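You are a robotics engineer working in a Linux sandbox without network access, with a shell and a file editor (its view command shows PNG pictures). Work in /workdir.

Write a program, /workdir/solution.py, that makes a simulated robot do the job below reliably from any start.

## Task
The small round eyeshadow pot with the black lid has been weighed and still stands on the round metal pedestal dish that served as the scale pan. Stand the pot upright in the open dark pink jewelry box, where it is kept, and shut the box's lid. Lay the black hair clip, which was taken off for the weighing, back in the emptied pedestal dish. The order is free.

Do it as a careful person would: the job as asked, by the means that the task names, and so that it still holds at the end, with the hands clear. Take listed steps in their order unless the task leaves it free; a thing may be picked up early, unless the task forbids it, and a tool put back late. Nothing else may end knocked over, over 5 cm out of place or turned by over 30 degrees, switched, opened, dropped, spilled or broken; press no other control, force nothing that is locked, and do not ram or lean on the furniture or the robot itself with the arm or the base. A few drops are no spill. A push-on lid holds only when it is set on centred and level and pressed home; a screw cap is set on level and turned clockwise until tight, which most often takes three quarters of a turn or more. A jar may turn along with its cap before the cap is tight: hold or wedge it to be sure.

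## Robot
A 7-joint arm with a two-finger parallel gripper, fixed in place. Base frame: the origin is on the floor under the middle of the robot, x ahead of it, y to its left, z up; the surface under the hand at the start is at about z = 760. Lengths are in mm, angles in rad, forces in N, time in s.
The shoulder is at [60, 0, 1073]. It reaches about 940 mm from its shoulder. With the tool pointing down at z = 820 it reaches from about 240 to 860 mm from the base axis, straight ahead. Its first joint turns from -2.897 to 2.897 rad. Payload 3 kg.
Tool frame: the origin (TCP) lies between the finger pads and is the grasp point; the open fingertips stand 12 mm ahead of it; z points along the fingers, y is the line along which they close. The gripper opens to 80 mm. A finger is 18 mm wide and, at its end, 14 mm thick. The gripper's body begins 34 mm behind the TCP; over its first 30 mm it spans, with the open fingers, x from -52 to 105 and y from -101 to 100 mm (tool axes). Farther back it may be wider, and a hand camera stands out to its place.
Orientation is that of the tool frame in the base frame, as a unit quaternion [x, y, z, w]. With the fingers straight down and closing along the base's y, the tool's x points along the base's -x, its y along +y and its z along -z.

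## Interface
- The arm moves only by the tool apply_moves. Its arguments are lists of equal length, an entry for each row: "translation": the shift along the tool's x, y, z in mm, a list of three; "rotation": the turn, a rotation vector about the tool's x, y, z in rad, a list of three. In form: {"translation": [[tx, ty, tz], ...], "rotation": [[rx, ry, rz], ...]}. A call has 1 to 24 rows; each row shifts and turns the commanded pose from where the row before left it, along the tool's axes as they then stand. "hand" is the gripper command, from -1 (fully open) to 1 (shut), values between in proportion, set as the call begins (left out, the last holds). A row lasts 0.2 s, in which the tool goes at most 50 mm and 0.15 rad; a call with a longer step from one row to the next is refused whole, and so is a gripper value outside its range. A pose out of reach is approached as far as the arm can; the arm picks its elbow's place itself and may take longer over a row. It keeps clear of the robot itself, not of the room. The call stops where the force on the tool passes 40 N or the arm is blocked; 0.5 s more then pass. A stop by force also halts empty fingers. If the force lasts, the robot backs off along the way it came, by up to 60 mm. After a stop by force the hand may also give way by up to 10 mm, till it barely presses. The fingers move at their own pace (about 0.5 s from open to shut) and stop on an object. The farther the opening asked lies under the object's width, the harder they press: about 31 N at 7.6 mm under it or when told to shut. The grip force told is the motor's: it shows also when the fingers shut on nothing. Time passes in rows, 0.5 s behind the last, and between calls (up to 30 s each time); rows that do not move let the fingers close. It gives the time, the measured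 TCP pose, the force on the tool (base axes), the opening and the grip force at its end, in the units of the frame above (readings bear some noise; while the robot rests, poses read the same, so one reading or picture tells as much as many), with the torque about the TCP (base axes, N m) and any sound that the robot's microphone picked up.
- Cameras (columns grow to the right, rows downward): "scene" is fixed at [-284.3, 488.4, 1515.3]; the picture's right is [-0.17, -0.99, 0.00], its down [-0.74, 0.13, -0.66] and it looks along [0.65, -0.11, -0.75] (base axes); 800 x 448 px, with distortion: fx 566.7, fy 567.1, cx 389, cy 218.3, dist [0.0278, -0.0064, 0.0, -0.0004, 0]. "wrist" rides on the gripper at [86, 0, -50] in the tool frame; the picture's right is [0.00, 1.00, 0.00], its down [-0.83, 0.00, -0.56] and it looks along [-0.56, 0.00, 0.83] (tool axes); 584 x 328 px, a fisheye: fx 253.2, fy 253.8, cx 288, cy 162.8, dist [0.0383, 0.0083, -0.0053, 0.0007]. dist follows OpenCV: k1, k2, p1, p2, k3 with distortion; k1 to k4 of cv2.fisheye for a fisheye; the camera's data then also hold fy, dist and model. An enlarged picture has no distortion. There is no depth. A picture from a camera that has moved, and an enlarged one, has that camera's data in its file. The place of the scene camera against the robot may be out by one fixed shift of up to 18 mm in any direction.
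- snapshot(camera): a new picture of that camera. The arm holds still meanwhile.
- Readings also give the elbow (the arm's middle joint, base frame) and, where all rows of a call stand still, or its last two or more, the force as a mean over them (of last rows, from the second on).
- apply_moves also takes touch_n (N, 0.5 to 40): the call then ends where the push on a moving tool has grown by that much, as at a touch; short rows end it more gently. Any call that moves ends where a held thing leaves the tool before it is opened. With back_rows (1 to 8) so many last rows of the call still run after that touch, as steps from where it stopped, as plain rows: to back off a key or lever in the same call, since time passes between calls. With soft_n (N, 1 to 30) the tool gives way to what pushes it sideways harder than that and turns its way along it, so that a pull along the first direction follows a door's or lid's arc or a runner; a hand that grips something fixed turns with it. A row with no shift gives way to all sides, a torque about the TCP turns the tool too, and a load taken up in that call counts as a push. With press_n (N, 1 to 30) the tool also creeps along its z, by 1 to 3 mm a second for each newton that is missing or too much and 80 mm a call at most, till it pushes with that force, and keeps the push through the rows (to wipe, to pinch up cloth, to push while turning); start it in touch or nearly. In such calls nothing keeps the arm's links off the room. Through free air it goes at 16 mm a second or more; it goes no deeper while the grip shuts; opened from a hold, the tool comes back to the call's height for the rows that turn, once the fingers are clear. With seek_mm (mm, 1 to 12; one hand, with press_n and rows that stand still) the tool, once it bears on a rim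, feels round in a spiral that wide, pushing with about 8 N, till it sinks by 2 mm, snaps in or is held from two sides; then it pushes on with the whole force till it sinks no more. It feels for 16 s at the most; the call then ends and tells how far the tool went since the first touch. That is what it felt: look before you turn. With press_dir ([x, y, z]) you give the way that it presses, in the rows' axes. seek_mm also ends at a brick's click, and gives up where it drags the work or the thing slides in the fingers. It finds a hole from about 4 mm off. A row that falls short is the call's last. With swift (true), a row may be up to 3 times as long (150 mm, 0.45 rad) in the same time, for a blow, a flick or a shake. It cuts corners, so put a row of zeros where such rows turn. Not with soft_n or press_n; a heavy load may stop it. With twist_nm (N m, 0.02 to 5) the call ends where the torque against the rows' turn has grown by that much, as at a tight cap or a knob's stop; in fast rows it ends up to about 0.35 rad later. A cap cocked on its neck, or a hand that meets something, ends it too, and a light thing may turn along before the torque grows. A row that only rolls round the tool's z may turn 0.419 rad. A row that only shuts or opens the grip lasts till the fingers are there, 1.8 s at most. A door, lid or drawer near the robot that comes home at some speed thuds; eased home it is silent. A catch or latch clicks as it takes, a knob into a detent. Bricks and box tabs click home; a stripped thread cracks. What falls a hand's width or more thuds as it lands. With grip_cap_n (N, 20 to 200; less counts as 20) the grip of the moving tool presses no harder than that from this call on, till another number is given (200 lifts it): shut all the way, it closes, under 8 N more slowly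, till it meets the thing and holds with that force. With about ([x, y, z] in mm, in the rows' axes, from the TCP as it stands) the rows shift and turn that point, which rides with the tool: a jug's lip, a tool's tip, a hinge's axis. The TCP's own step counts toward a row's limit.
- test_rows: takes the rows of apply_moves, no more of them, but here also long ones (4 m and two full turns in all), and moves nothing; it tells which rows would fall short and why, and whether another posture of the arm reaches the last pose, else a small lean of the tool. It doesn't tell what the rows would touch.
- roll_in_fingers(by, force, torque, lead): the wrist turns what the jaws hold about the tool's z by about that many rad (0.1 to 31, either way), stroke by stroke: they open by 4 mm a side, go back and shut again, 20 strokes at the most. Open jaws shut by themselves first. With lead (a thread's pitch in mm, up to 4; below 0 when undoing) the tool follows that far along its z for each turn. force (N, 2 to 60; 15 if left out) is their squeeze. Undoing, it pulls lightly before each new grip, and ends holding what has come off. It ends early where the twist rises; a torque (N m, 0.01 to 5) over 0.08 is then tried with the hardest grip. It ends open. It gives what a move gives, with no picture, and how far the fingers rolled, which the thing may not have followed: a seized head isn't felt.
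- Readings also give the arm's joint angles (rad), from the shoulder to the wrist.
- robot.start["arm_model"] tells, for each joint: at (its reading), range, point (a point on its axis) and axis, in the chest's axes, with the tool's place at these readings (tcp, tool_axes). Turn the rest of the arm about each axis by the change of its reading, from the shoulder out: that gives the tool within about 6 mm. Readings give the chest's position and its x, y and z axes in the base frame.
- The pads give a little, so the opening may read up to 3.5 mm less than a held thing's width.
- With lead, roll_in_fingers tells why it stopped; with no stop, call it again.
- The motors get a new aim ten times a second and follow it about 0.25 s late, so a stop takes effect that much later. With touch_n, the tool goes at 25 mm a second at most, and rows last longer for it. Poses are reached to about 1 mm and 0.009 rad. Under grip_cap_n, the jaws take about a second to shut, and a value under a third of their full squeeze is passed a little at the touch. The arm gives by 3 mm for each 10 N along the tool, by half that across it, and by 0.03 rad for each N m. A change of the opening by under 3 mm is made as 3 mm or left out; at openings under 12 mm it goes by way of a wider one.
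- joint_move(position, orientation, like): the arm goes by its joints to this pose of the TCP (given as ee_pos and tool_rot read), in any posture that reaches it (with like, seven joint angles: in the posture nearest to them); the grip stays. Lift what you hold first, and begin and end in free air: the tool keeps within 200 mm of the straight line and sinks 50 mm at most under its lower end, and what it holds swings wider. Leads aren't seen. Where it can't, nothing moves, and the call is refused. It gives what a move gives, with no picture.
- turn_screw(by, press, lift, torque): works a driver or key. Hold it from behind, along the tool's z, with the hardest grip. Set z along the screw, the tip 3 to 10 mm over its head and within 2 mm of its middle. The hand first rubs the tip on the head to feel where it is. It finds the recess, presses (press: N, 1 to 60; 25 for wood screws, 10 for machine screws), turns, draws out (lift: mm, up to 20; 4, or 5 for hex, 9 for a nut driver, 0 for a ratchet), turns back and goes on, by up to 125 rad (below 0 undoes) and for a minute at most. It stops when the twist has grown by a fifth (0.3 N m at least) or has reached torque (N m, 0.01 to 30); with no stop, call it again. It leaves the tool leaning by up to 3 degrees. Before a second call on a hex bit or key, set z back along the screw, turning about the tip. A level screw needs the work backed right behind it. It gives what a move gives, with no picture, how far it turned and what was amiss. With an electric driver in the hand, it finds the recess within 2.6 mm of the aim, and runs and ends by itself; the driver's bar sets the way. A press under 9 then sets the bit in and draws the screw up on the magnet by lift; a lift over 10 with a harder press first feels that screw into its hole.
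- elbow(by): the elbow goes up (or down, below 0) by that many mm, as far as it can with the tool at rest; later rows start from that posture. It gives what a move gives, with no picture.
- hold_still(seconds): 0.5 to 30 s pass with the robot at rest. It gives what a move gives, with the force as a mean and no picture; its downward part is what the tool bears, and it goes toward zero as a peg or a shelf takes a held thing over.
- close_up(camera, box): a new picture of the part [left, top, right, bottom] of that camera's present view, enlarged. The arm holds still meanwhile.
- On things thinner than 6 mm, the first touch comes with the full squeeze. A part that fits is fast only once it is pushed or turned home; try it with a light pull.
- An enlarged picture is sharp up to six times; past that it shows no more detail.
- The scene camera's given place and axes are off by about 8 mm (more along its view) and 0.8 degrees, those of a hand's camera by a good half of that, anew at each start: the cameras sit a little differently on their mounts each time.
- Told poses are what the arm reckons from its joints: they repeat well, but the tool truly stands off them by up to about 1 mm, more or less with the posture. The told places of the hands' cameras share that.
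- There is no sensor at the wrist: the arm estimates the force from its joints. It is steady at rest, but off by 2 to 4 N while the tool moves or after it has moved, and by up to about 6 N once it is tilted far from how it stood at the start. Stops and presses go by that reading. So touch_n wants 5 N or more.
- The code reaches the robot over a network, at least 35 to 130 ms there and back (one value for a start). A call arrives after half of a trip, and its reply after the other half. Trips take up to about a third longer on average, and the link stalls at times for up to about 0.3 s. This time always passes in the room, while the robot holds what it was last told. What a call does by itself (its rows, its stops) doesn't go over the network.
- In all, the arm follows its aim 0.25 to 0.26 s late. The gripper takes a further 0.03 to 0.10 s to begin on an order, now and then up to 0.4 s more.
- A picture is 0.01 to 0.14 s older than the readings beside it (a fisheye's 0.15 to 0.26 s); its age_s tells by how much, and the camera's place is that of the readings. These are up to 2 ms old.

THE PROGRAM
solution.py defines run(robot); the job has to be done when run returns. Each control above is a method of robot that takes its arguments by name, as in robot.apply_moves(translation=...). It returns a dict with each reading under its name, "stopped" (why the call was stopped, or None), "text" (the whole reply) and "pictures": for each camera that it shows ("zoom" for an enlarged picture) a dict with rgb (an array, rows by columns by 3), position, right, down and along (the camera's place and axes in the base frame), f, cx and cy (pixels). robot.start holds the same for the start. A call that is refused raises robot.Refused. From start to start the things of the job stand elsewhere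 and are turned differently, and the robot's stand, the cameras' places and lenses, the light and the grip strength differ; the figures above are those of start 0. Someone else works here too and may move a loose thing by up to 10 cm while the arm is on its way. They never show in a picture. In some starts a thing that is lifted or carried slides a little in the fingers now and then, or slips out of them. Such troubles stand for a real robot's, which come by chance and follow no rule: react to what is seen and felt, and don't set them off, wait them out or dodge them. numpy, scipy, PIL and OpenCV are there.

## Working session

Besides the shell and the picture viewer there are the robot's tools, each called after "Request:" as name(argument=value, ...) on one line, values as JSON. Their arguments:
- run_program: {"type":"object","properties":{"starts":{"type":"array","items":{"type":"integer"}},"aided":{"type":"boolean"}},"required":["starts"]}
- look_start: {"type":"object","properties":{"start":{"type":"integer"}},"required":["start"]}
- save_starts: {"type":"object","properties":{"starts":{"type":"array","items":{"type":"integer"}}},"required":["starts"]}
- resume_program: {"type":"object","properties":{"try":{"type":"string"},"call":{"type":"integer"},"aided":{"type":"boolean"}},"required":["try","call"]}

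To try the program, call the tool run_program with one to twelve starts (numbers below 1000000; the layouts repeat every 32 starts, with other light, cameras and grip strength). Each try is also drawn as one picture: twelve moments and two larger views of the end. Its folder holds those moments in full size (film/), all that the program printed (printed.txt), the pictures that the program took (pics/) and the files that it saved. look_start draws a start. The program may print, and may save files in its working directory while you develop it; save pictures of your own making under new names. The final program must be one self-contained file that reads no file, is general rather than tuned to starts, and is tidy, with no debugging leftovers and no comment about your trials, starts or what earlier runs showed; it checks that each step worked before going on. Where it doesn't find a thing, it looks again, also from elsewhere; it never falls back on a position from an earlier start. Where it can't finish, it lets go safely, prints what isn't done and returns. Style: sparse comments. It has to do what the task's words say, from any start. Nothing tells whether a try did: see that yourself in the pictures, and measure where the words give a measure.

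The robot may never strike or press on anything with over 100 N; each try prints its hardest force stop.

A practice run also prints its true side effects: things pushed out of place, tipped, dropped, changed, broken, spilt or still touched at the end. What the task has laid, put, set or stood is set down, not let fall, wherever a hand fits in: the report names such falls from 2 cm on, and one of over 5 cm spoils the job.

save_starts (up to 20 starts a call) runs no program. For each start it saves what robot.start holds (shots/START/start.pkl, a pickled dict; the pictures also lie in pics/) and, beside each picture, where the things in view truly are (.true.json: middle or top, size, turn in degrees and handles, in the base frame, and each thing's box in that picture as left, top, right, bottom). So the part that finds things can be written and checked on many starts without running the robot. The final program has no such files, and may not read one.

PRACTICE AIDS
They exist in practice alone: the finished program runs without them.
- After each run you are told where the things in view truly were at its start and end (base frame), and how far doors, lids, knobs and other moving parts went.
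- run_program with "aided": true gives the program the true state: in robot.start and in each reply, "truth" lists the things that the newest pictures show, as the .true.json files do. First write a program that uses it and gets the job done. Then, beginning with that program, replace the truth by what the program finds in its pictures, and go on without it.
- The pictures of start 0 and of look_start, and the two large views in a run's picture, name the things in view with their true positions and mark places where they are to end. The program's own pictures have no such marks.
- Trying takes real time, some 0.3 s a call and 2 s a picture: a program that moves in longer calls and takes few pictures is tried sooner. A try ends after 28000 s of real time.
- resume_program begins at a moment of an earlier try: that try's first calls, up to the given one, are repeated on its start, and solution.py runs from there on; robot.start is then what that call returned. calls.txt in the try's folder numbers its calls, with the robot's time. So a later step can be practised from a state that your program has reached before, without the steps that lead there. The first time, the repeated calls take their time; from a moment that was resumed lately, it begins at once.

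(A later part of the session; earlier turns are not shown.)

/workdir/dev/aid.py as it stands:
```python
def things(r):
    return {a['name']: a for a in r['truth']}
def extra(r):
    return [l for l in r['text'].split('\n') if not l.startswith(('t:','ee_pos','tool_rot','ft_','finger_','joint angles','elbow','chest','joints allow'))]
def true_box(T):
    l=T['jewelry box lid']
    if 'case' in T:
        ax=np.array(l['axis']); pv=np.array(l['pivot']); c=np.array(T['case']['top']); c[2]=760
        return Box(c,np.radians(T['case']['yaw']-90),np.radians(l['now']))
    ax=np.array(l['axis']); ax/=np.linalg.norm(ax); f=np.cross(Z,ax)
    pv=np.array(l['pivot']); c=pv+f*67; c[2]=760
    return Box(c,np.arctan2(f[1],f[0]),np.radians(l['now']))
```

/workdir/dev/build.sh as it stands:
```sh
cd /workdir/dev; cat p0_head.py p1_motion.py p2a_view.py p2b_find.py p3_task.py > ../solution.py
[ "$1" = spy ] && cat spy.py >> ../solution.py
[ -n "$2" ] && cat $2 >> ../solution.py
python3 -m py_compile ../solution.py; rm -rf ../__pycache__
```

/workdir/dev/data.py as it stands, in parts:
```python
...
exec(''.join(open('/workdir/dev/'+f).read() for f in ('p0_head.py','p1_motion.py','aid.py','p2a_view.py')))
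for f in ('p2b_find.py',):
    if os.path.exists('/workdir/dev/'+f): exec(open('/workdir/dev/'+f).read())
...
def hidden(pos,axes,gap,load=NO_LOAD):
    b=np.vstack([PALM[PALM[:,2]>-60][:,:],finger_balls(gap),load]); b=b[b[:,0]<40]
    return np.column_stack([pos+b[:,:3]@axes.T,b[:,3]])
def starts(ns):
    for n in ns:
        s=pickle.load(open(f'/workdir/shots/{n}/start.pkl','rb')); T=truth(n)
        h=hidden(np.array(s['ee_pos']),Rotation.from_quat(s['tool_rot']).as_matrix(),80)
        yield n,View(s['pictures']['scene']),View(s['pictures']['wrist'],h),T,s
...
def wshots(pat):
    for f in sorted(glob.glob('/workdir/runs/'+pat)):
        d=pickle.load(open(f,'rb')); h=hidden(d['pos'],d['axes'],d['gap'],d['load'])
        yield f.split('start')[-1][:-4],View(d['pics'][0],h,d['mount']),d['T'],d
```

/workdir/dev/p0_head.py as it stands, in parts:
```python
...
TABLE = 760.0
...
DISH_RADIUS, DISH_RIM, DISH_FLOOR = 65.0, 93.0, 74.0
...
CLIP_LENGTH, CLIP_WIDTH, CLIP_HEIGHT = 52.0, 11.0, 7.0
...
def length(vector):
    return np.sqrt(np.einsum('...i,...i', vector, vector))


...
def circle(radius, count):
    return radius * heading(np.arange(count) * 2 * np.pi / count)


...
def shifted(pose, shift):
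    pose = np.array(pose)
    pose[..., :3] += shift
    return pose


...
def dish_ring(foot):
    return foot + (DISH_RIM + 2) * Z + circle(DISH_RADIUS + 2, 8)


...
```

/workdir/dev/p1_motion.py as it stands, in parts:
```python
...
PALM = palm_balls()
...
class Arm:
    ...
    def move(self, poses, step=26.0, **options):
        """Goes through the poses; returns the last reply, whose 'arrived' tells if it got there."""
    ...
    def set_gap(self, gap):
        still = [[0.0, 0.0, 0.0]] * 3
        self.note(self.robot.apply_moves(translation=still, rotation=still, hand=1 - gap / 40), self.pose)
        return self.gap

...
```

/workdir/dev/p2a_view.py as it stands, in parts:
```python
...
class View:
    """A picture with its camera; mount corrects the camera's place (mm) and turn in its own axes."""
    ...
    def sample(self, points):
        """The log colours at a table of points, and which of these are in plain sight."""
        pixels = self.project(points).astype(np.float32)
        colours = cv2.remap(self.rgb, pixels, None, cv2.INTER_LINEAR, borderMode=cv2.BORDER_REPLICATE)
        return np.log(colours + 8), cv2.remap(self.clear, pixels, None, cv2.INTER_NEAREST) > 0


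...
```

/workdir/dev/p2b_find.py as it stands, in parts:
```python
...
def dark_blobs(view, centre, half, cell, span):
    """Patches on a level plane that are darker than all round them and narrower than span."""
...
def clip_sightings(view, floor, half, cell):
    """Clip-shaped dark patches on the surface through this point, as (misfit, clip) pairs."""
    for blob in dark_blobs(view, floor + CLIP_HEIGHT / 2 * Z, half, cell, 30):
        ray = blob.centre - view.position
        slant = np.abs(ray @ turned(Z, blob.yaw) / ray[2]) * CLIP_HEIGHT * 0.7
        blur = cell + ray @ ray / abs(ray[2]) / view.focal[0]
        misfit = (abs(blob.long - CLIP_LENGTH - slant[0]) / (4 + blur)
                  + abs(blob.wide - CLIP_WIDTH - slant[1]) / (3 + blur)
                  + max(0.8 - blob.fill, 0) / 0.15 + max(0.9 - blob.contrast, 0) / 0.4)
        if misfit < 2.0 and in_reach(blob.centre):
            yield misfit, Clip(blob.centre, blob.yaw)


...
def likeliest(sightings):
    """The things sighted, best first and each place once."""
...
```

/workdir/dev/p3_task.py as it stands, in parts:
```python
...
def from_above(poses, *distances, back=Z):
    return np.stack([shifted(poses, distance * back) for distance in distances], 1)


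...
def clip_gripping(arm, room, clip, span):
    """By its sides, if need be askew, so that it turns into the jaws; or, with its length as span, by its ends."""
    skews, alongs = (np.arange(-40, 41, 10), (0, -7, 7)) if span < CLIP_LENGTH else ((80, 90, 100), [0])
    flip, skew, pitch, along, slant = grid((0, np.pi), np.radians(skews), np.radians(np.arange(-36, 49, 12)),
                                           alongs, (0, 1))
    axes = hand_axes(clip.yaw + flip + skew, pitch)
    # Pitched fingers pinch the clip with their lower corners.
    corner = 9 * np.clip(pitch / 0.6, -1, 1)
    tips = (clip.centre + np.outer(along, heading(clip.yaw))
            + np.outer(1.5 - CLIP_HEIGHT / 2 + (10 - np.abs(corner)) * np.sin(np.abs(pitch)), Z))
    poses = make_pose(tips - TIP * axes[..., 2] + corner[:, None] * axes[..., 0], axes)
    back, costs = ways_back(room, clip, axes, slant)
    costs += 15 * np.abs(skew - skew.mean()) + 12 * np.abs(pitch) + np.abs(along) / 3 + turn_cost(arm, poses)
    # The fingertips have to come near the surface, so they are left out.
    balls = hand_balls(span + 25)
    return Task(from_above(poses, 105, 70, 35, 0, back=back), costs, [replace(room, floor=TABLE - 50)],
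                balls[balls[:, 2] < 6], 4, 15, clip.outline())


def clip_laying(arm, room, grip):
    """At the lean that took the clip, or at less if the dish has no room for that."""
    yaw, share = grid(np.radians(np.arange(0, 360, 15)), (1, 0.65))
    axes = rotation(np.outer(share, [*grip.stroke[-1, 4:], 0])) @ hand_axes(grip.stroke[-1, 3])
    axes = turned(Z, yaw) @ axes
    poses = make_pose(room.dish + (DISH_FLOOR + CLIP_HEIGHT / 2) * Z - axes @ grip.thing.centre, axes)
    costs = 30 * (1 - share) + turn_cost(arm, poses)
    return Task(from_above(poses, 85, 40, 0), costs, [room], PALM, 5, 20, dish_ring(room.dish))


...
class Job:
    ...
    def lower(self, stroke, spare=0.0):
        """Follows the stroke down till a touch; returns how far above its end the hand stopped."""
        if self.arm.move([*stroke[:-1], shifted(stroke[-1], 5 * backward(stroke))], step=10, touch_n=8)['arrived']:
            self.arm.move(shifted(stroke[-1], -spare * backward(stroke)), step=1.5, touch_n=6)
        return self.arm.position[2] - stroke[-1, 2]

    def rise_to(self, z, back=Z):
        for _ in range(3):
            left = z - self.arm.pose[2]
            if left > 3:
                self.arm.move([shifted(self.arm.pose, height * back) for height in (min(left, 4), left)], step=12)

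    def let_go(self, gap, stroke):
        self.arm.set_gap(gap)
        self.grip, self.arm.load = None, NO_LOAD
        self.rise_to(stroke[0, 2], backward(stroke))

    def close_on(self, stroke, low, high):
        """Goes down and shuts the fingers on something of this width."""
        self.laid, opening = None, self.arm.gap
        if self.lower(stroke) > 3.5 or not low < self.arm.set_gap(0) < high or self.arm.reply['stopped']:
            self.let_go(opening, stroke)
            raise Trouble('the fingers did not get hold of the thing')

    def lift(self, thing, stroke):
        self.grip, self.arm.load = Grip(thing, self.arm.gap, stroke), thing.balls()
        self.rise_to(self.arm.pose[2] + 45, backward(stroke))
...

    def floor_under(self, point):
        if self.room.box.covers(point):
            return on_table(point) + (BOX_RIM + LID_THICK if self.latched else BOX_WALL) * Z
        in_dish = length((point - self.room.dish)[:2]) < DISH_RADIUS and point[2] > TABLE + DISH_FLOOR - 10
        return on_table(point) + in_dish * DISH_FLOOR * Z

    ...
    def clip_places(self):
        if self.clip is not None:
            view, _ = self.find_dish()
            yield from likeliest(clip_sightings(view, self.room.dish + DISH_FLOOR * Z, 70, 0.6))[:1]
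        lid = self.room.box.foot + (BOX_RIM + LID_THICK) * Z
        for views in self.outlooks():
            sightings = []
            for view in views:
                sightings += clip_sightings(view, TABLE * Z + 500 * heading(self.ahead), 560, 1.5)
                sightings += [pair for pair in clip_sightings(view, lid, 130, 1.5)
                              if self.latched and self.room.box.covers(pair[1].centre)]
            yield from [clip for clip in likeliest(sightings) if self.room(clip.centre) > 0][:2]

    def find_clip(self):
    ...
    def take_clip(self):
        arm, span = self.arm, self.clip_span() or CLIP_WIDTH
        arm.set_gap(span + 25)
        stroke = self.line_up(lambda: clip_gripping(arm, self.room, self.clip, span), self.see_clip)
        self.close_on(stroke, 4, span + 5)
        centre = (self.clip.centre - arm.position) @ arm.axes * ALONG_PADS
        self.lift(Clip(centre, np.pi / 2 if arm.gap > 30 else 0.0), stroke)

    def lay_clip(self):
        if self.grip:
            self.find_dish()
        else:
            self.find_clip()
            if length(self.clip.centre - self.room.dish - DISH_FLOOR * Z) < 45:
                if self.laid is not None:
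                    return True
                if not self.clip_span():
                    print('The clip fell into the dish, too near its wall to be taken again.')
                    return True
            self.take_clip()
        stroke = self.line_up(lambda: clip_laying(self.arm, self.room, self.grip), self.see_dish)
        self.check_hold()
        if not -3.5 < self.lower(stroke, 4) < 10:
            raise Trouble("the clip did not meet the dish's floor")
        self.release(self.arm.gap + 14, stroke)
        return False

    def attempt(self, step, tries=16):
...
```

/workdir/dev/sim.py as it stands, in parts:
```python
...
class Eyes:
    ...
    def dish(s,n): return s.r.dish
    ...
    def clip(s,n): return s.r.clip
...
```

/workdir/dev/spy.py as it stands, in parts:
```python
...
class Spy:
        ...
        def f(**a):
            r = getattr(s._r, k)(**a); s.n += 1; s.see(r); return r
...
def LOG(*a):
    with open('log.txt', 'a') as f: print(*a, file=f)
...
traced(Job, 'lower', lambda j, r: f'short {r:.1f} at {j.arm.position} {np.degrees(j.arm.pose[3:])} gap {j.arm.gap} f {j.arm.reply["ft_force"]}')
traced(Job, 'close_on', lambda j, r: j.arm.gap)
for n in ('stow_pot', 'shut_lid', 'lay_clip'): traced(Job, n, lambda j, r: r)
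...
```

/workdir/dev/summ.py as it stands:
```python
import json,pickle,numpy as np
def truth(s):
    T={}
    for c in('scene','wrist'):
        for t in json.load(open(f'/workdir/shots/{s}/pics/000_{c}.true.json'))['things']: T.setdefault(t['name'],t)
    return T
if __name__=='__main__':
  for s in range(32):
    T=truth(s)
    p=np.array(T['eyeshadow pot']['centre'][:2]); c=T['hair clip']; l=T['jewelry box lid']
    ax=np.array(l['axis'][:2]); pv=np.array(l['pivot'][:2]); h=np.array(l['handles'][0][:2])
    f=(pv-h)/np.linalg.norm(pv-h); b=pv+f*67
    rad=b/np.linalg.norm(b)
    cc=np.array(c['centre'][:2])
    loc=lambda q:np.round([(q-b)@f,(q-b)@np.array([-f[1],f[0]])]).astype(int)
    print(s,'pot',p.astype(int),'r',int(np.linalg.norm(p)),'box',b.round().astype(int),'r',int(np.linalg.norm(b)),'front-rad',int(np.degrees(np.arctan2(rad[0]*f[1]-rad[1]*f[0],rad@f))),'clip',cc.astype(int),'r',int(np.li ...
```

View /workdir/dev/g.png

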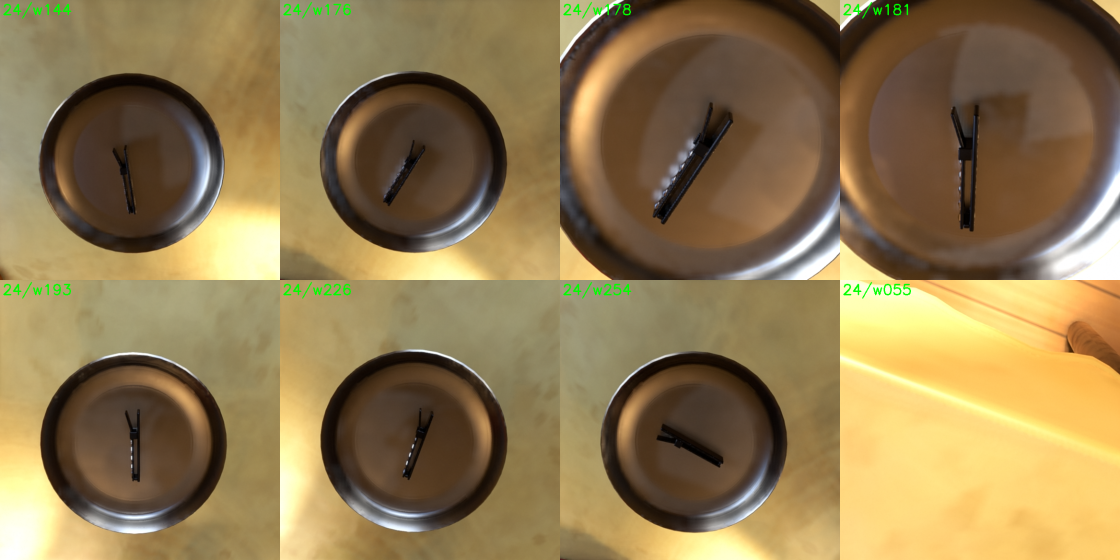

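```bash
cd /workdir/dev; cat > t_side.py <<'E'
from data import *
for k in (144,176,178,181,193,226,254):
  for n,v,T,d in wshots(f'029_start24/w{k:03d}.pkl'):
    fl=np.array([628,-10.6,834.]); print(n, T['hair clip']['centre'], T['hair clip']['yaw'], [round(m,2) for m,c in clip_sightings(v,fl,70,.6)])
    for b in dark_blobs(v,fl+3.5*Z,70,.6,30):
        if length(b.centre-fl)<30: print('   ',b.centre.round(1),np.degrees(b.yaw).round(),*np.round([b.long,b.wide,b.fill,b.contrast],2))
E
python3 t_side.py; cat t_clip.py
```

```text
24/w144 [635.0, -2.0, 839.0] 88.0 []
    [ 6.343e+02 -4.000e-01  8.375e+02] 90.0 51.9 9.3 0.64 0.85
    [6.337e+02 8.000e-01 8.375e+02] 90.0 48.3 8.1 0.68 0.89
    [633.7   2.  837.5] 90.0 45.9 6.9 0.7 0.95
24/w176 [635.0, -2.0, 839.0] 88.0 [np.float64(1.48), np.float64(1.67)]
    [632.5  -1.6 837.5] 90.0 54.3 10.5 0.64 1.01
    [ 6.322e+02 -4.000e-01  8.375e+02] 90.0 51.9 8.7 0.72 1.04
    [632.2   2.3 837.5] 90.0 45.3 7.5 0.77 1.09
    [632.5   2.9 837.5] 90.0 44.1 6.9 0.74 1.12
24/w178 [635.0, -2.0, 839.0] 88.0 [np.float64(1.29), np.float64(1.22), np.float64(1.35)]
    [631.1  -2.2 837.5] 92.0 56.73 13.93 0.63 1.06
    [633.1  -2.2 837.5] 90.0 55.5 10.5 0.72 1.16
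    [632.8  -2.2 837.5] 90.0 54.3 9.9 0.71 1.18
    [632.5  -1.9 837.5] 90.0 53.7 9.3 0.7 1.2
    [6.325e+02 5.000e-01 8.375e+02] 90.0 48.9 8.1 0.74 1.25
24/w181 [635.0, -2.0, 839.0] 88.0 [np.float64(1.59)]
    [634.8  -3.7 837.5] 82.0 60.88 16.65 0.43 0.87
    [635.   -1.4 837.5] 87.0 55.05 10.45 0.59 1.02
    [634.    1.1 837.5] 90.0 50.1 8.7 0.69 1.09
    [633.7   2.6 837.5] 90.0 47.1 6.9 0.8 1.15
    [633.4   2.9 837.5] 90.0 46.5 6.3 0.81 1.21
24/w193 [633.0, -11.0, 839.0] -180.0 []
    [626.5 -10.6 837.5] 180.0 47.7 8.7 0.68 0.95
    [626.2 -10.9 837.5] 180.0 47.1 8.1 0.7 0.96
    [624.7 -11.5 837.5] 180.0 44.1 6.9 0.79 1.02
24/w226 [633.0, -11.0, 839.0] -180.0 []
    [627.7 -11.2 837.5] 180.0 48.9 8.7 0.71 0.99
    [627.1 -11.5 837.5] 180.0 46.5 8.1 0.72 1.02
    [625.9 -11.8 837.5] 180.0 44.1 7.5 0.74 1.06
24/w254 [633.0, -11.0, 839.0] -180.0 [np.float64(0.69), np.float64(0.55), np.float64(0.82), np.float64(0.96)]
    [630.4 -11.6 837.5] 5.0 53.03 13.7 0.75 1.29
    [630.4 -11.5 837.5] 5.0 52.99 12.42 0.73 1.36
    [630.  -11.2 837.5] 4.0 52.35 12.36 0.7 1.38
    [630.3 -10.9 837.5] 4.0 51.79 11.71 0.72 1.41
    [629.9 -10.1 837.5] 5.0 49.87 8.89 0.63 1.57
from data import *
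np.set_printoptions(suppress=True,linewidth=160); M=pickle.load(open('mounts.pkl','rb'))
for r in M:
    o=r[4:]
    for n,vs,T,d in shots(r+'/v*_clip.pkl'):
        t=np.array(T['hair clip']['centre'])-.5*Z; v=vs[-1].remount(M[r])
        if len(vs)<2: continue
        F=clip_sightings(v,t+[6,-9,0],70,.6)
        if not F: o+=' | none'; continue
        m,c,b=F[0]; o+=f' | z{t[2]:.0f} {m:.1f} {(c.centre-t)[:2].round(1)} {np.degrees(wrap(2*(c.yaw-np.radians(T["hair clip"]["yaw"]))))/2:.0f}d {b.long:.0f}x{b.wide:.0f} c{b.contrast:.1f}'
    print(o)
def one(a):
    n,sc,wr,T,s=a; t=np.array(truth(n%32)['hair clip']['centre']); o=str(n)
    for v in (sc,wr):
        F=[f for f in clip_sightings(v,np.array([350,400,763.5]),520,1.5) if 300<length(f[1].centre[:2]-[60,0])<830]
        g=[f[0] for f in F if length(f[1].centre-t)<50]; w=[f[0] for f in F if length(f[1].centre-t)>=50]
        o+=f' {min(g,default=9):.1f}/{min(w,default=9):.1f}'
    return o
from multiprocessing import Pool
with Pool(2) as p: print(' | '.join(p.map(one,starts(range(52)))))
```

```bash
cd /workdir/dev; python3 - <<'E'
s=open('p2b_find.py').read()
old=s[s.index("        misfit = (abs(blob.long - CLIP_LENGTH"):s.index("        if misfit < 2.0 and in_reach")]
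new='''        flat, on_side = (abs(blob.wide - wide - slant[1]) / (3 + blur) + max(fill - blob.fill, 0) / 0.15
                         for wide, fill in ((CLIP_WIDTH, 0.8), (CLIP_HEIGHT + 1, 0.65)))
        misfit = (abs(blob.long - CLIP_LENGTH - slant[0]) / (4 + blur) + min(flat, on_side + 0.6)
                  + max(0.9 - blob.contrast, 0) / 0.4)
'''
open('p2b_find.py','w').write(s.replace(old,new))
E
python3 t_side.py | grep w
cat > t_clip2.py <<'E'
from data import *
def one(a):
    n,sc,wr,T,s=a; t=np.array(truth(n%32)['hair clip']['centre']); o=str(n)
    for v in (sc,wr):
        F=list(clip_sightings(v,np.array([350,400,760.]),520,1.5))
        g=[f[0] for f in F if length(f[1].centre-t)<50]; w=[f[0] for f in F if length(f[1].centre-t)>=50]
        o+=f' {min(g,default=9):.1f}/{min(w,default=9):.1f}'
    return o
from multiprocessing import Pool
with Pool(2) as p: print(' | '.join(p.map(one,starts(range(52)))))
E
python3 t_clip2.py; cp p2b_find.py /tmp/new.py; python3 - <<'E'
s=open('/workdir/dev/p2b_find.py').read()
open('/workdir/dev/p2b_find.py','w').write(s.replace('on_side + 0.6','on_side + 9.6'))
E
python3 t_clip2.py; cp /tmp/new.py p2b_find.py
```

```text
24/w144 [635.0, -2.0, 839.0] 88.0 [np.float64(1.4), np.float64(1.86)]
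24/w176 [635.0, -2.0, 839.0] 88.0 [np.float64(1.23), np.float64(0.98)]
24/w178 [635.0, -2.0, 839.0] 88.0 [np.float64(1.29), np.float64(0.97), np.float64(0.71), np.float64(1.84)]
24/w181 [635.0, -2.0, 839.0] 88.0 [np.float64(1.59), np.float64(1.72)]
24/w193 [633.0, -11.0, 839.0] -180.0 [np.float64(1.98), np.float64(1.95)]
24/w226 [633.0, -11.0, 839.0] -180.0 [np.float64(1.59)]
24/w254 [633.0, -11.0, 839.0] -180.0 [np.float64(0.69), np.float64(0.55), np.float64(0.82), np.float64(0.96), np.float64(1.5)]
0 0.6/9.0 0.6/1.7 | 1 9.0/9.0 1.9/9.0 | 2 0.9/1.3 0.6/1.7 | 3 0.3/9.0 9.0/1.7 | 4 0.2/1.3 0.2/1.6 | 5 0.4/1.0 0.3/1.4 | 6 0.9/9.0 0.4/2.0 | 7 1.8/9.0 1.0/9.0 | 8 0.9/9.0 0.5/1.8 | 9 0.8/9.0 0.3/1.9 | 10 0.2/0.6 0.0/1.4 | 11 0.2/1.9 0.3/9.0 | 12 0.5/9.0 9.0/1.4 | 13 0.2/9.0 9.0/9.0 | 14 0.2/9.0 0.1/9.0 | 15 0.6/0.9 9.0/1.8 | 16 0.3/9.0 0.5/9.0 | 17 0.3/9.0 0.2/9.0 | 18 0.1/2.0 9.0/2.0 | 19 0.4/1.3 0.9/1.8 | 20 1.4/9.0 0.3/1.9 | 21 1.0/1.1 0.6/1.5 | 22 0.5/9.0 0.7/9.0 | 23 0.2/1.8 0.4/1.5 | 24 0.7/9.0 0.9/9.0 | 25 0.2/9.0 0.1/1.8 | 26 0.2/9.0 0.0/9.0 | 27 1.2/9.0 0.3/1.7 | 28 0.5/9.0 0.1/1.6 | 29 0.6/9.0 0.1/1.6 | 30 1.4/9.0 9.0/9.0 | 31 1.3/9.0 0.8/9.0 | 32 0.6/2.0 0.5/1.8 | 33 1.7/1.7 1.3/9.0 | 34 0.8/1.6 0.1/9.0 | 35 0.4/9.0 0.4/1.9 | 36 0.2/9.0 0.3/1.3 | 37 9.0/9.0 0.3/9.0 | 38 0.5/9.0 0.8/1.6 | 39 1.4/9.0 1.5/1.6 | 40 0.4/9.0 1.2/1.8 | 41 0.3/9.0 1.5/2.0 | 42 1.1/1.6 9.0/9.0 | 43 0.5/9.0 0.0/9.0 | 44 0.6/9.0 9.0/1.4 | 45 0.3/9.0 0.1/9.0 | 46 0.2/9.0 0.3/1.9 | 47 0.4/9.0 0.2/9.0 | 48 0.7/9.0 0.1/1.6 | 49 0.2/1.9 9.0/9.0 | 50 0.1/9.0 9.0/1.5 | 51 0.3/0.9 0.4/1.6
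0 0.6/9.0 0.6/1.9 | 1 9.0/9.0 9.0/9.0 | 2 1.0/1.3 0.6/1.7 | 3 0.3/9.0 9.0/1.7 | 4 0.2/1.4 0.2/9.0 | 5 0.4/1.0 0.3/9.0 | 6 0.9/9.0 0.4/9.0 | 7 1.8/9.0 1.0/9.0 | 8 0.9/9.0 0.5/9.0 | 9 0.8/9.0 0.3/1.9 | 10 0.2/0.6 0.0/1.4 | 11 0.2/1.9 0.3/9.0 | 12 0.5/9.0 9.0/9.0 | 13 0.2/9.0 9.0/9.0 | 14 0.2/9.0 0.1/9.0 | 15 0.6/0.9 9.0/1.8 | 16 0.3/9.0 0.5/9.0 | 17 0.3/9.0 0.2/9.0 | 18 0.1/9.0 9.0/9.0 | 19 0.4/1.4 0.9/1.9 | 20 1.4/9.0 0.3/9.0 | 21 1.0/1.4 0.6/1.9 | 22 0.5/9.0 0.7/9.0 | 23 0.2/2.0 0.4/9.0 | 24 0.7/9.0 0.9/9.0 | 25 0.2/9.0 0.1/1.8 | 26 0.2/9.0 0.0/9.0 | 27 1.2/9.0 0.3/1.8 | 28 0.5/9.0 0.1/1.8 | 29 0.6/9.0 0.1/1.6 | 30 1.4/9.0 9.0/9.0 | 31 1.3/9.0 0.8/9.0 | 32 0.6/9.0 0.5/9.0 | 33 1.7/9.0 1.3/9.0 | 34 0.8/1.9 0.1/9.0 | 35 0.4/9.0 0.4/9.0 | 36 0.2/9.0 0.3/2.0 | 37 9.0/9.0 0.3/9.0 | 38 0.5/9.0 0.8/1.9 | 39 1.4/9.0 1.5/9.0 | 40 0.4/9.0 1.2/1.8 | 41 0.3/9.0 1.6/9.0 | 42 1.1/1.6 9.0/9.0 | 43 0.5/9.0 0.0/9.0 | 44 0.6/9.0 9.0/1.7 | 45 0.3/9.0 0.1/9.0 | 46 0.2/9.0 0.3/9.0 | 47 0.4/9.0 0.2/9.0 | 48 0.7/9.0 0.1/1.6 | 49 0.2/2.0 9.0/9.0 | 50 0.1/9.0 9.0/1.7 | 51 0.3/1.1 0.4/1.6
```

```bash
cd /workdir/dev; grep -n "on_side + " p2b_find.py; cat > t_side2.py <<'E'
from data import *
import re
src=open('p2b_find.py').read().replace('misfit < 2.0','misfit < 4.0'); exec(src)
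def one(f):
    d=pickle.load(open(f,'rb')); T=d['T']
    if 'pedestal dish' not in T or 'hair clip' not in T or d['pics'][0].get('model')=='fisheye' or len(d['load']): return None
    v=View(d['pics'][0],hidden(d['pos'],d['axes'],d['gap'],d['load']),d['mount']); fl=np.r_[T['pedestal dish']['centre'][:2],834.]
    if not v.sample((fl+circle(45,8))[None])[1].all(): return None
    c=np.array(T['hair clip']['centre']); F=list(clip_sightings(v,fl,70,.6))
    ind=length(c-fl)<50
    return f[14:],ind,min([m for m,k in F if ind and length(k.centre-c)<12],default=9),min([(m,length(k.centre-fl)) for m,k in F if not(ind and length(k.centre-c)<25)],default=(9,0))
from multiprocessing import Pool
with Pool(2) as p: R=[r for r in p.map(one,sorted(glob.glob('/workdir/runs/02[6-9]*/w*.pkl'))) if r]
print(len(R)); print('true',sorted(round(float(r[2]),1) for r in R if r[1]))
print('false',[(r[0],round(float(r[3][0]),1),int(r[3][1])) for r in sorted(R,key=lambda r:r[3])[:14]])
E
python3 t_side2.py
```

```text
306:        misfit = (abs(blob.long - CLIP_LENGTH - slant[0]) / (4 + blur) + min(flat, on_side + 0.6)
247
true [0.0, 0.0, 0.0, 0.0, 0.0, 0.0, 0.0, 0.0, 0.0, 0.0, 0.0, 0.0, 0.0, 0.1, 0.1, 0.1, 0.1, 0.1, 0.1, 0.1, 0.1, 0.1, 0.1, 0.1, 0.1, 0.1, 0.1, 0.1, 0.1, 0.1, 0.1, 0.1, 0.1, 0.1, 0.1, 0.1, 0.1, 0.1, 0.1, 0.1, 0.1, 0.1, 0.1, 0.1, 0.1, 0.1, 0.1, 0.1, 0.1, 0.1, 0.2, 0.2, 0.2, 0.2, 0.2, 0.2, 0.2, 0.2, 0.2, 0.2, 0.2, 0.2, 0.2, 0.3, 0.3, 0.3, 0.3, 0.3, 0.3, 0.3, 0.3, 0.3, 0.3, 0.3, 0.3, 0.4, 0.4, 0.4, 0.4, 0.4, 0.4, 0.4, 0.4, 0.5, 0.5, 0.5, 0.5, 0.5, 0.5, 0.7, 0.7, 1.0, 1.1, 1.2, 1.2, 1.4, 1.4, 1.4, 1.7, 1.9, 1.9]
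false [('028_start2/w012.pkl', 1.3, 62), ('029_start21/w014.pkl', 1.4, 61), ('029_start18/w163.pkl', 1.5, 47), ('026_start17/w012.pkl', 1.5, 64), ('029_start21/w023.pkl', 1.6, 62), ('029_start18/w012.pkl', 1.7, 62), ('029_start31/w017.pkl', 1.7, 65), ('026_start22/w008.pkl', 1.9, 60), ('026_start20/w062.pkl', 1.9, 60), ('029_start18/w073.pkl', 2.0, 61), ('026_start26/w065.pkl', 2.0, 58), ('026_start1/w012.pkl', 2.0, 64), ('028_start26/w034.pkl', 2.1, 58), ('026_start26/w216.pkl', 2.1, 61)]
```

```bash
cd /workdir/dev; python3 - <<'E'
s=open('p2b_find.py').read()
s=s.replace('on_side + 0.6','on_side + 0.4'); open('p2b_find.py','w').write(s)
s=open('p3_task.py').read()
s=s.replace('''            yield from likeliest(clip_sightings(view, self.room.dish + DISH_FLOOR * Z, 70, 0.6))[:1]
''','''            yield from likeliest(pair for pair in clip_sightings(view, self.room.dish + DISH_FLOOR * Z, 70, 0.6)
                                 if self.in_dish(pair[1]))
''')
s=s.replace('''    def floor_under(self, point):
''','''    def in_dish(self, clip):
        return length(clip.centre - self.room.dish - DISH_FLOOR * Z) < 45

    def floor_under(self, point):
''')
s=s.replace('''            if length(self.clip.centre - self.room.dish - DISH_FLOOR * Z) < 45:
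''','''            if self.in_dish(self.clip):
''')
s=s.replace('''np.outer(1.5 - CLIP_HEIGHT / 2 + (10 - np.abs(corner)) * np.sin(np.abs(pitch)), Z))''','''np.outer((10 - np.abs(corner)) * np.sin(np.abs(pitch)) - CLIP_HEIGHT / 2, Z))''')
s=s.replace('''    def close_on(self, stroke, low, high):''','''    def close_on(self, stroke, low, high, spare=0.0):''')
s=s.replace('''if self.lower(stroke) > 3.5 or not low''','''if self.lower(stroke, spare) > 3.5 or not low''')
s=s.replace('''self.close_on(stroke, 4, span + 5)''','''self.close_on(stroke, 4, span + 5, 2)''')
s=s.replace("# The fingertips have to come near the surface, so they are left out.","# The fingertips go down till they touch the surface, so they are left out.")
s=s.replace("from_above(poses, 85, 40, 0), costs, [room], PALM, 5, 20, dish_ring(room.dish))","from_above(poses, 45, 25, 0), costs, [room], PALM, 5, 20, dish_ring(room.dish))")
open('p3_task.py','w').write(s)
E
cat > x_grip.py <<'E'
def run(robot):
    global SPY
    SPY = Spy(robot); j = Job(SPY); j.attempt(j.survey); arm = j.arm
    stowed = j.attempt(j.stow_pot)
    for k in range(5):
        j.laid = None
        try:
            j.find_clip(); j.take_clip(); LOG('F', arm.reply['ft_force'], arm.reply['finger_force'])
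        except Trouble as e: print(e)
        print(j.attempt(j.lay_clip, 5))
        t = SPY.T['hair clip']; LOG('TRUE', t['centre'], t['tilt'], j.room.dish.round())
    j.rise_to(TABLE + 220)
E
bash build.sh spy x_grip.py
```

```text
(no output)
```

Request:
run_program(starts=[31,19,3], aided=true)

```text
start 31: the program ran to its end; ended at 229 s after 139 calls; force stops 0; side effects: none; picture: runs/030_start31/film.png
truly, at the start (base frame, mm): eyeshadow pot middle [479.0, 426.0, 844.0], turned -45.0 degrees; case top [250.0, 742.0, 765.0], turned 36.0 degrees; jewelry box lid middle [199.0, 812.0, 910.0], turned to 100.0 degrees (shut 0.0, open 100.0); hair clip middle [400.0, 537.0, 764.0], turned -57.0 degrees; clip stand top [479.0, 426.0, 834.0], turned -45.0 degrees
truly, at the end (base frame, mm): jewelry box lid middle [199.0, 812.0, 910.0], turned to 100.0 degrees (shut 0.0, open 100.0); hair clip middle [498.0, 447.0, 838.0], turned -44.0 degrees; clip stand top [498.0, 446.0, 834.0], turned -45.0 degrees; black hair clip arm middle [498.0, 447.0, 840.0], turned to -0.0 degrees (shut 0.0, open 24.0); pedestal dish middle [498.0, 446.0, 807.0], turned -45.0 degrees; mirror head middle [774.0, 610.0, 1088.0], turned to -0.0 degrees (shut 0.0, open 180.0); mirror light knob middle [730.0, 559.0, 790.0], turned to 0.0 degrees (shut 0.0, open 120.0); bangle middle [543.0, 673.0, 765.0], turned -45.0 degrees; paper tissue middle [766.0, 460.0, 762.0], its own corners [[679.0, 464.0, 762.0], [723.0, 382.0, 760.0], [856.0, 452.0, 760.0], [808.0, 539.0, 760.0]], 100% lying open; makeup mirror middle [774.0, 610.0, 929.0], turned -45.0 degrees; swatch card middle [760.0, 322.0, 760.0], turned -39.0 degrees
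truly, parts that move: jewelry box lid turns from 0 (shut) to 100 (open) degrees: 100 at the start, 100 to 100 on the way, 100 at the end; black hair clip arm turns from 0 (shut) to 24 (open) degrees: -0 at the start, -0 to -0 on the way, -0 at the end; mirror head turns from 0 (shut) to 180 (open) degrees: -0 at the start, -0 to -0 on the way, -0 at the end; mirror light knob turns from 0 (shut) to 120 (open) degrees: 0 at the start, 0 to 0 on the way, 0 at the end; gold hair clip arm turns from 0 (shut) to 24 (open) degrees: -0 at the start, -0 to -0 on the way, -0 at the end; palette lid turns from 0 (shut) to 135 (open) degrees: -0 at the start, -0 to -0 on the way, -0 at the end
survey: the arm stopped on its way (out of reach)
True
True
True
True
True

start 19: the program ran to its end; ended at 260 s after 142 calls; force stops 0; side effects: none; picture: runs/030_start19/film.png
truly, at the start (base frame, mm): eyeshadow pot middle [512.0, 90.0, 844.0], turned -90.0 degrees; case top [470.0, 620.0, 765.0], turned 170.0 degrees; jewelry box lid middle [455.0, 535.0, 910.0], turned to 100.0 degrees (shut 0.0, open 100.0); hair clip middle [495.0, 322.0, 764.0], turned 109.0 degrees; clip stand top [512.0, 90.0, 834.0], turned -90.0 degrees
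truly, at the end (base frame, mm): case top [470.0, 620.0, 765.0], turned 170.0 degrees; jewelry box lid middle [455.0, 535.0, 910.0], turned to 100.0 degrees (shut 0.0, open 100.0); hair clip middle [511.0, 88.0, 838.0], turned 93.0 degrees; clip stand top [511.0, 90.0, 834.0], turned -90.0 degrees; black hair clip arm middle [511.0, 88.0, 840.0], turned to -0.0 degrees (shut 0.0, open 24.0); pedestal dish middle [511.0, 90.0, 807.0], turned -90.0 degrees; bangle middle [732.0, 220.0, 765.0], turned -90.0 degrees; mirror head middle [878.0, -66.0, 1088.0], turned to -0.0 degrees (shut 0.0, open 180.0); mirror light knob middle [812.0, -71.0, 790.0], turned to 0.0 degrees (shut 0.0, open 120.0)
truly, parts that move: jewelry box lid turns from 0 (shut) to 100 (open) degrees: 100 at the start, 100 to 100 on the way, 100 at the end; black hair clip arm turns from 0 (shut) to 24 (open) degrees: -0 at the start, -0 to -0 on the way, -0 at the end; mirror head turns from 0 (shut) to 180 (open) degrees: -0 at the start, -0 to -0 on the way, -0 at the end; mirror light knob turns from 0 (shut) to 120 (open) degrees: 0 at the start, 0 to 0 on the way, 0 at the end; gold hair clip arm turns from 0 (shut) to 24 (open) degrees: -0 at the start, -0 to -0 on the way, -0 at the end; silver hair clip arm turns from 0 (shut) to 24 (open) degrees: -0 at the start, -0 to -0 on the way, -0 at the end
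True
True
True
True
True

start 3: the program ran to its end; ended at 233 s after 141 calls; force stops 0; side effects: none; picture: runs/030_start3/film.png
truly, at the start (base frame, mm): eyeshadow pot middle [496.0, 409.0, 844.0], turned -45.0 degrees; jewelry box lid middle [413.0, 446.0, 910.0], turned to 100.0 degrees (shut 0.0, open 100.0); hair clip middle [129.0, 544.0, 764.0], turned 4.0 degrees; clip stand top [496.0, 409.0, 834.0], turned -45.0 degrees
truly, at the end (base frame, mm): eyeshadow pot middle [382.0, 558.0, 775.0], turned 130.0 degrees; jewelry box lid middle [413.0, 446.0, 910.0], turned to 100.0 degrees (shut 0.0, open 100.0); hair clip middle [497.0, 409.0, 838.0], turned 139.0 degrees; clip stand top [496.0, 410.0, 834.0], turned -45.0 degrees; black hair clip arm middle [497.0, 409.0, 840.0], turned to -0.0 degrees (shut 0.0, open 24.0); pedestal dish middle [496.0, 410.0, 807.0], turned -45.0 degrees; jewelry box middle [357.0, 515.0, 802.0], turned -141.0 degrees; eyeshadow pot lid middle [382.0, 558.0, 785.0], turned 130.0 degrees; mirror head middle [774.0, 610.0, 1088.0], turned to -0.0 degrees (shut 0.0, open 180.0); mirror light knob middle [730.0, 559.0, 790.0], turned to 0.0 degrees (shut 0.0, open 120.0); bangle middle [559.0, 657.0, 765.0], turned -45.0 degrees; paper tissue middle [766.0, 460.0, 762.0], its own corners [[679.0, 464.0, 762.0], [723.0, 382.0, 760.0], [856.0, 452.0, 760.0], [808.0, 539.0, 760.0]], 100% lying open; swatch card middle [760.0, 322.0, 760.0], turned -39.0 degrees; makeup mirror middle [774.0, 610.0, 929.0], turned -45.0 degrees
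truly, parts that move: jewelry box lid turns from 0 (shut) to 100 (open) degrees: 100 at the start, 100 to 100 on the way, 100 at the end; black hair clip arm turns from 0 (shut) to 24 (open) degrees: -0 at the start, -0 to -0 on the way, -0 at the end; mirror head turns from 0 (shut) to 180 (open) degrees: -0 at the start, -0 to -0 on the way, -0 at the end; mirror light knob turns from 0 (shut) to 120 (open) degrees: 0 at the start, 0 to 0 on the way, 0 at the end; gold hair clip arm turns from 0 (shut) to 24 (open) degrees: -0 at the start, -0 to -0 on the way, -0 at the end; palette lid turns from 0 (shut) to 135 (open) degrees: -0 at the start, -0 to -0 on the way, -0 at the end
True
True
True
True
True
```

```bash
cd /workdir; for s in 31 19 3; do echo "== $s"; grep -e TRUE -e TROUBLE -e close_on -e '^F' -e lower -e see_dish -e thud runs/030_start$s/log.txt | tail -n +9 | cut -c1-110 | sed 's/^\[[0-9]* t[0-9]*\] //' | awk '{printf "%s | ", $0} /TRUE/{print ""}' | sed 's/ at \[[^]]*\]//g; s/ f \[[^]]*\]//g' | cut -c1-420; done
```

```text
== 31
lower short 0.1 [125.8  10.9 -14.4] gap 43.7 | lower short 0.5 [-57.1   0.   -0. ] gap 35.6 | close_on 9.9 | F [-0.3, 0.4, 0.1] 27.2 | see_dish [480.5 425.2] 67 | see_dish [480.9 425.8] 48 | lower short 0.1 [-42.1  -0.1   0.3] gap 9.9 | see_dish [481.  425.6] 64 | TRUE [479.0, 428.0, 838.0] 0 [481. 426. 760.] | 
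see_dish [480.6 425.4] 61 | lower short 0.5 [-43.1   0.1  -0. ] gap 35.9 | close_on 9.9 | F [0.4, 0.6, -0.3] 27.2 | see_dish [489.3 434.5] 62 | see_dish [489.8 435.3] 49 | lower short 0.3 [-42.7   0.1   0.2] gap 9.9 | see_dish [489.7 435.3] 60 | TRUE [488.0, 438.0, 838.0] 0 [490. 435. 760.] | 
see_dish [489.1 434.5] 58 | lower short 0.3 [-43.2   0.1  -0.1] gap 35.9 | close_on 9.9 | F [-0.7, 0.0, -0.3] 27.1 | see_dish [499.  444.8] 61 | see_dish [499.4 445.6] 44 | lower short 0.3 [-43.3   0.1   0.2] gap 9.9 | see_dish [498.9 444.8] 63 | TRUE [498.0, 447.0, 838.0] 0 [499. 445. 760.] | 
see_dish [498.8 444.6] 65 | lower short 0.8 [-44.   -0.   -0.4] gap 35.9 | close_on 9.9 | F [-0.5, 1.4, -0.2] 26.7 | see_dish [499.5 445.1] 62 | see_dish [499.9 445.9] 46 | lower short -0.2 [-43.7   0.2  -0.1] gap 9.9 | see_dish [499.5 445.1] 63 | TRUE [499.0, 447.0, 838.0] 0 [500. 445. 760.] | 
see_dish [499.4 444.9] 64 | lower short 0.6 [-44.   -0.1   0. ] gap 35.9 | close_on 9.9 | F [-1.3, 0.3, -1.1] 27.4 | see_dish [499.2 445. ] 59 | see_dish [499.8 445.6] 47 | lower short -0.2 [-44.4   0.   -0. ] gap 9.9 | see_dish [499.  445.1] 58 | TRUE [498.0, 447.0, 838.0] 0 [499. 445. 760.] | 
== 19
lower short 0.2 [109.    0.1  -0.1] gap 35.5 | close_on 10.2 | F [1.5, -1.9, 0.2] 37.0 | see_dish [511.5  89.3] 72 | see_dish [511.7  87.7] 47 | lower short 0.2 [93.7  0.  -0. ] gap 10.2 | see_dish [511.2  89.4] 71 | TRUE [512.0, 89.0, 838.0] 0 [511.  89. 760.] | 
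see_dish [510.9  89.2] 72 | lower short 0.5 [93.9 -0.3  0.2] gap 36.2 | close_on 10.2 | F [0.4, -1.3, -1.6] 36.7 | see_dish [511.2  89.3] 71 | see_dish [511.5  88.2] 46 | lower short 0.0 [93.8  0.3 -0.2] gap 10.2 | see_dish [511.   89.2] 72 | TRUE [512.0, 89.0, 838.0] 0 [511.  89. 760.] | 
see_dish [511.   89.3] 72 | lower short 0.3 [93.9 -0.2  0.2] gap 36.2 | close_on 10.2 | F [2.6, -1.6, 0.2] 37.1 | see_dish [510.4  89.6] 71 | see_dish [511.3  87.6] 48 | lower short -0.1 [93.8 -0.3 -0. ] gap 10.2 | see_dish [511.   89.1] 70 | TRUE [511.0, 88.0, 838.0] 0 [511.  89. 760.] | 
see_dish [510.5  89.1] 72 | lower short 0.4 [93.6  0.2  0. ] gap 36.2 | close_on 10.2 | F [2.3, -1.6, -0.3] 36.8 | see_dish [510.4  89.3] 72 | see_dish [511.1  87.9] 47 | lower short -0.3 [93.6 -0.   0.2] gap 10.2 | see_dish [510.6  88.9] 70 | TRUE [510.0, 88.0, 838.0] 0 [511.  89. 760.] | 
see_dish [510.7  89.5] 71 | lower short 0.1 [93.7  0.  -0. ] gap 36.2 | close_on 10.2 | F [2.0, -1.4, -0.5] 36.7 | see_dish [510.6  89.3] 71 | see_dish [511.3  87.8] 47 | lower short 0.3 [93.2 -0.2 -0. ] gap 10.2 | see_dish [510.6  89.5] 72 | TRUE [511.0, 88.0, 838.0] 0 [511.  89. 760.] | 
== 3
lower short 0.8 [ 4.1 -0.1  0.2] gap 36.0 | close_on 10.4 | F [-2.0, -0.1, 0.8] 23.3 | see_dish [495.1 410.8] 64 | see_dish [496.5 408.6] 43 | lower short 0.1 [139.1   0.1   0.1] gap 10.4 | see_dish [494.3 409.1] 66 | TRUE [497.0, 409.0, 838.0] 0 [494. 409. 760.] | 
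see_dish [494.2 409.3] 67 | lower short 0.6 [139.3   0.1  -0.1] gap 36.5 | close_on 10.1 | F [-1.7, -0.9, -0.3] 22.5 | see_dish [494.3 409.2] 65 | see_dish [496.2 408.7] 43 | lower short 0.1 [139.4  -0.1  -0.1] gap 10.1 | see_dish [494.1 409.4] 67 | TRUE [497.0, 406.0, 838.0] 0 [494. 409. 760.] | 
see_dish [494.5 409.2] 69 | lower short 0.7 [139.8  -0.1   0. ] gap 36.0 | close_on 10.4 | F [-1.1, -0.1, 1.8] 22.7 | see_dish [494.  409.3] 68 | see_dish [496.  408.2] 42 | lower short -0.0 [139.8  -0.1   0. ] gap 10.4 | see_dish [494.2 409.2] 66 | TRUE [496.0, 408.0, 838.0] 0 [494. 409. 760.] | 
see_dish [494.2 409.2] 68 | lower short 0.6 [139.1   0.2  -0.1] gap 36.5 | close_on 10.4 | F [-1.6, 0.2, 0.2] 23.2 | see_dish [494.8 409.7] 67 | see_dish [496.6 408.9] 43 | lower short 0.1 [139.1  -0.2   0.2] gap 10.4 | see_dish [494.9 409.6] 67 | TRUE [497.0, 408.0, 838.0] 0 [495. 410. 760.] | 
see_dish [495.  409.8] 67 | lower short 0.7 [139.6   0.1  -0. ] gap 36.5 | close_on 10.4 | F [-0.9, 0.3, -0.8] 23.5 | see_dish [495. 410.] 65 | see_dish [496.2 409.9] 45 | lower short -0.5 [139.4   0.   -0. ] gap 10.4 | see_dish [495.1 409.9] 66 | TRUE [497.0, 409.0, 838.0] 0 [495. 410. 760.] | 
```

```bash
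cd /workdir/dev; python3 - <<'E'
s=open('p3_task.py').read()
old=s[s.index("        self.laid, opening = None, self.arm.gap\n"):s.index("            self.let_go(opening, stroke)")]
new='''        self.laid, opening = None, self.arm.gap
        short = self.lower(stroke, spare)
        if self.arm.reply['stopped']:
            # Fingers that shut while they touch would drag the dish along.
            self.arm.move(shifted(self.arm.pose, 0.8 * Z))
        if short > 3.5 or not low < self.arm.set_gap(0) < high or self.arm.reply['stopped']:
'''
s=s.replace(old,new)
open('p3_task.py','w').write(s)
s=open('spy.py').read()
s=s.replace("lambda j, r: j.arm.gap)","lambda j, r: f'{j.arm.gap} z {j.arm.position[2]}')")
open('spy.py','w').write(s)
E
bash build.sh spy x_grip.py
```

```text
(no output)
```

Request:
run_program(starts=[31,25], aided=true)

```text
start 31: the program ran to its end; ended at 230 s after 142 calls; force stops 0; side effects: none; picture: runs/031_start31/film.png
truly, at the start (base frame, mm): eyeshadow pot middle [479.0, 426.0, 844.0], turned -45.0 degrees; case top [250.0, 742.0, 765.0], turned 36.0 degrees; jewelry box lid middle [199.0, 812.0, 910.0], turned to 100.0 degrees (shut 0.0, open 100.0); hair clip middle [400.0, 537.0, 764.0], turned -57.0 degrees; clip stand top [479.0, 426.0, 834.0], turned -45.0 degrees
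truly, at the end (base frame, mm): jewelry box lid middle [199.0, 812.0, 910.0], turned to 100.0 degrees (shut 0.0, open 100.0); hair clip middle [483.0, 431.0, 838.0], turned -45.0 degrees; clip stand top [483.0, 429.0, 834.0], turned -45.0 degrees; black hair clip arm middle [483.0, 431.0, 840.0], turned to -0.0 degrees (shut 0.0, open 24.0); pedestal dish middle [483.0, 429.0, 807.0], turned -45.0 degrees; mirror head middle [774.0, 610.0, 1088.0], turned to -0.0 degrees (shut 0.0, open 180.0); bangle middle [543.0, 673.0, 765.0], turned -45.0 degrees; mirror light knob middle [730.0, 559.0, 790.0], turned to 0.0 degrees (shut 0.0, open 120.0); paper tissue middle [766.0, 460.0, 762.0], its own corners [[679.0, 464.0, 762.0], [723.0, 382.0, 760.0], [856.0, 452.0, 760.0], [808.0, 539.0, 760.0]], 100% lying open; swatch card middle [760.0, 322.0, 760.0], turned -39.0 degrees; makeup mirror middle [774.0, 610.0, 929.0], turned -45.0 degrees
truly, parts that move: jewelry box lid turns from 0 (shut) to 100 (open) degrees: 100 at the start, 100 to 100 on the way, 100 at the end; black hair clip arm turns from 0 (shut) to 24 (open) degrees: -0 at the start, -0 to -0 on the way, -0 at the end; mirror head turns from 0 (shut) to 180 (open) degrees: -0 at the start, -0 to -0 on the way, -0 at the end; mirror light knob turns from 0 (shut) to 120 (open) degrees: 0 at the start, 0 to 0 on the way, 0 at the end; gold hair clip arm turns from 0 (shut) to 24 (open) degrees: -0 at the start, -0 to -0 on the way, -0 at the end; palette lid turns from 0 (shut) to 135 (open) degrees: -0 at the start, -0 to -0 on the way, -0 at the end
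survey: the arm stopped on its way (out of reach)
True
True
True
True
True

start 25: the program ran to its end; ended at 240 s after 144 calls; force stops 0; side effects: none; picture: runs/031_start25/film.png
truly, at the start (base frame, mm): eyeshadow pot middle [420.0, 414.0, 844.0], turned -45.0 degrees; case top [72.0, 593.0, 765.0], turned 168.0 degrees; jewelry box lid middle [54.0, 508.0, 910.0], turned to 100.0 degrees (shut 0.0, open 100.0); hair clip middle [259.0, 414.0, 764.0], turned -135.0 degrees; clip stand top [420.0, 414.0, 834.0], turned -45.0 degrees; jewelry box middle [73.0, 595.0, 802.0], turned 168.0 degrees
truly, at the end (base frame, mm): eyeshadow pot middle [38.0, 621.0, 775.0], turned 92.0 degrees; case top [72.0, 593.0, 765.0], turned 168.0 degrees; jewelry box lid middle [54.0, 508.0, 910.0], turned to 100.0 degrees (shut 0.0, open 100.0); hair clip middle [420.0, 413.0, 838.0], turned -134.0 degrees; clip stand top [420.0, 414.0, 834.0], turned -45.0 degrees; black hair clip arm middle [420.0, 413.0, 840.0], turned to -0.0 degrees (shut 0.0, open 24.0); pedestal dish middle [420.0, 414.0, 807.0], turned -45.0 degrees; mirror head middle [738.0, 574.0, 1088.0], turned to -0.0 degrees (shut 0.0, open 180.0); bangle middle [484.0, 662.0, 765.0], turned -45.0 degrees; mirror light knob middle [695.0, 524.0, 790.0], turned to 0.0 degrees (shut 0.0, open 120.0); paper tissue middle [731.0, 425.0, 762.0], its own corners [[644.0, 429.0, 762.0], [688.0, 346.0, 760.0], [820.0, 416.0, 760.0], [772.0, 503.0, 760.0]], 100% lying open; makeup mirror middle [738.0, 574.0, 929.0], turned -45.0 degrees; swatch card middle [725.0, 287.0, 760.0], turned -39.0 degrees
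truly, parts that move: jewelry box lid turns from 0 (shut) to 100 (open) degrees: 100 at the start, 100 to 100 on the way, 100 at the end; black hair clip arm turns from 0 (shut) to 24 (open) degrees: -0 at the start, -0 to 0.5 on the way, -0 at the end; mirror head turns from 0 (shut) to 180 (open) degrees: -0 at the start, -0 to -0 on the way, -0 at the end; mirror light knob turns from 0 (shut) to 120 (open) degrees: 0 at the start, 0 to 0 on the way, 0 at the end; palette lid turns from 0 (shut) to 135 (open) degrees: -0 at the start, -0 to -0 on the way, -0 at the end
True
True
True
True
True
```

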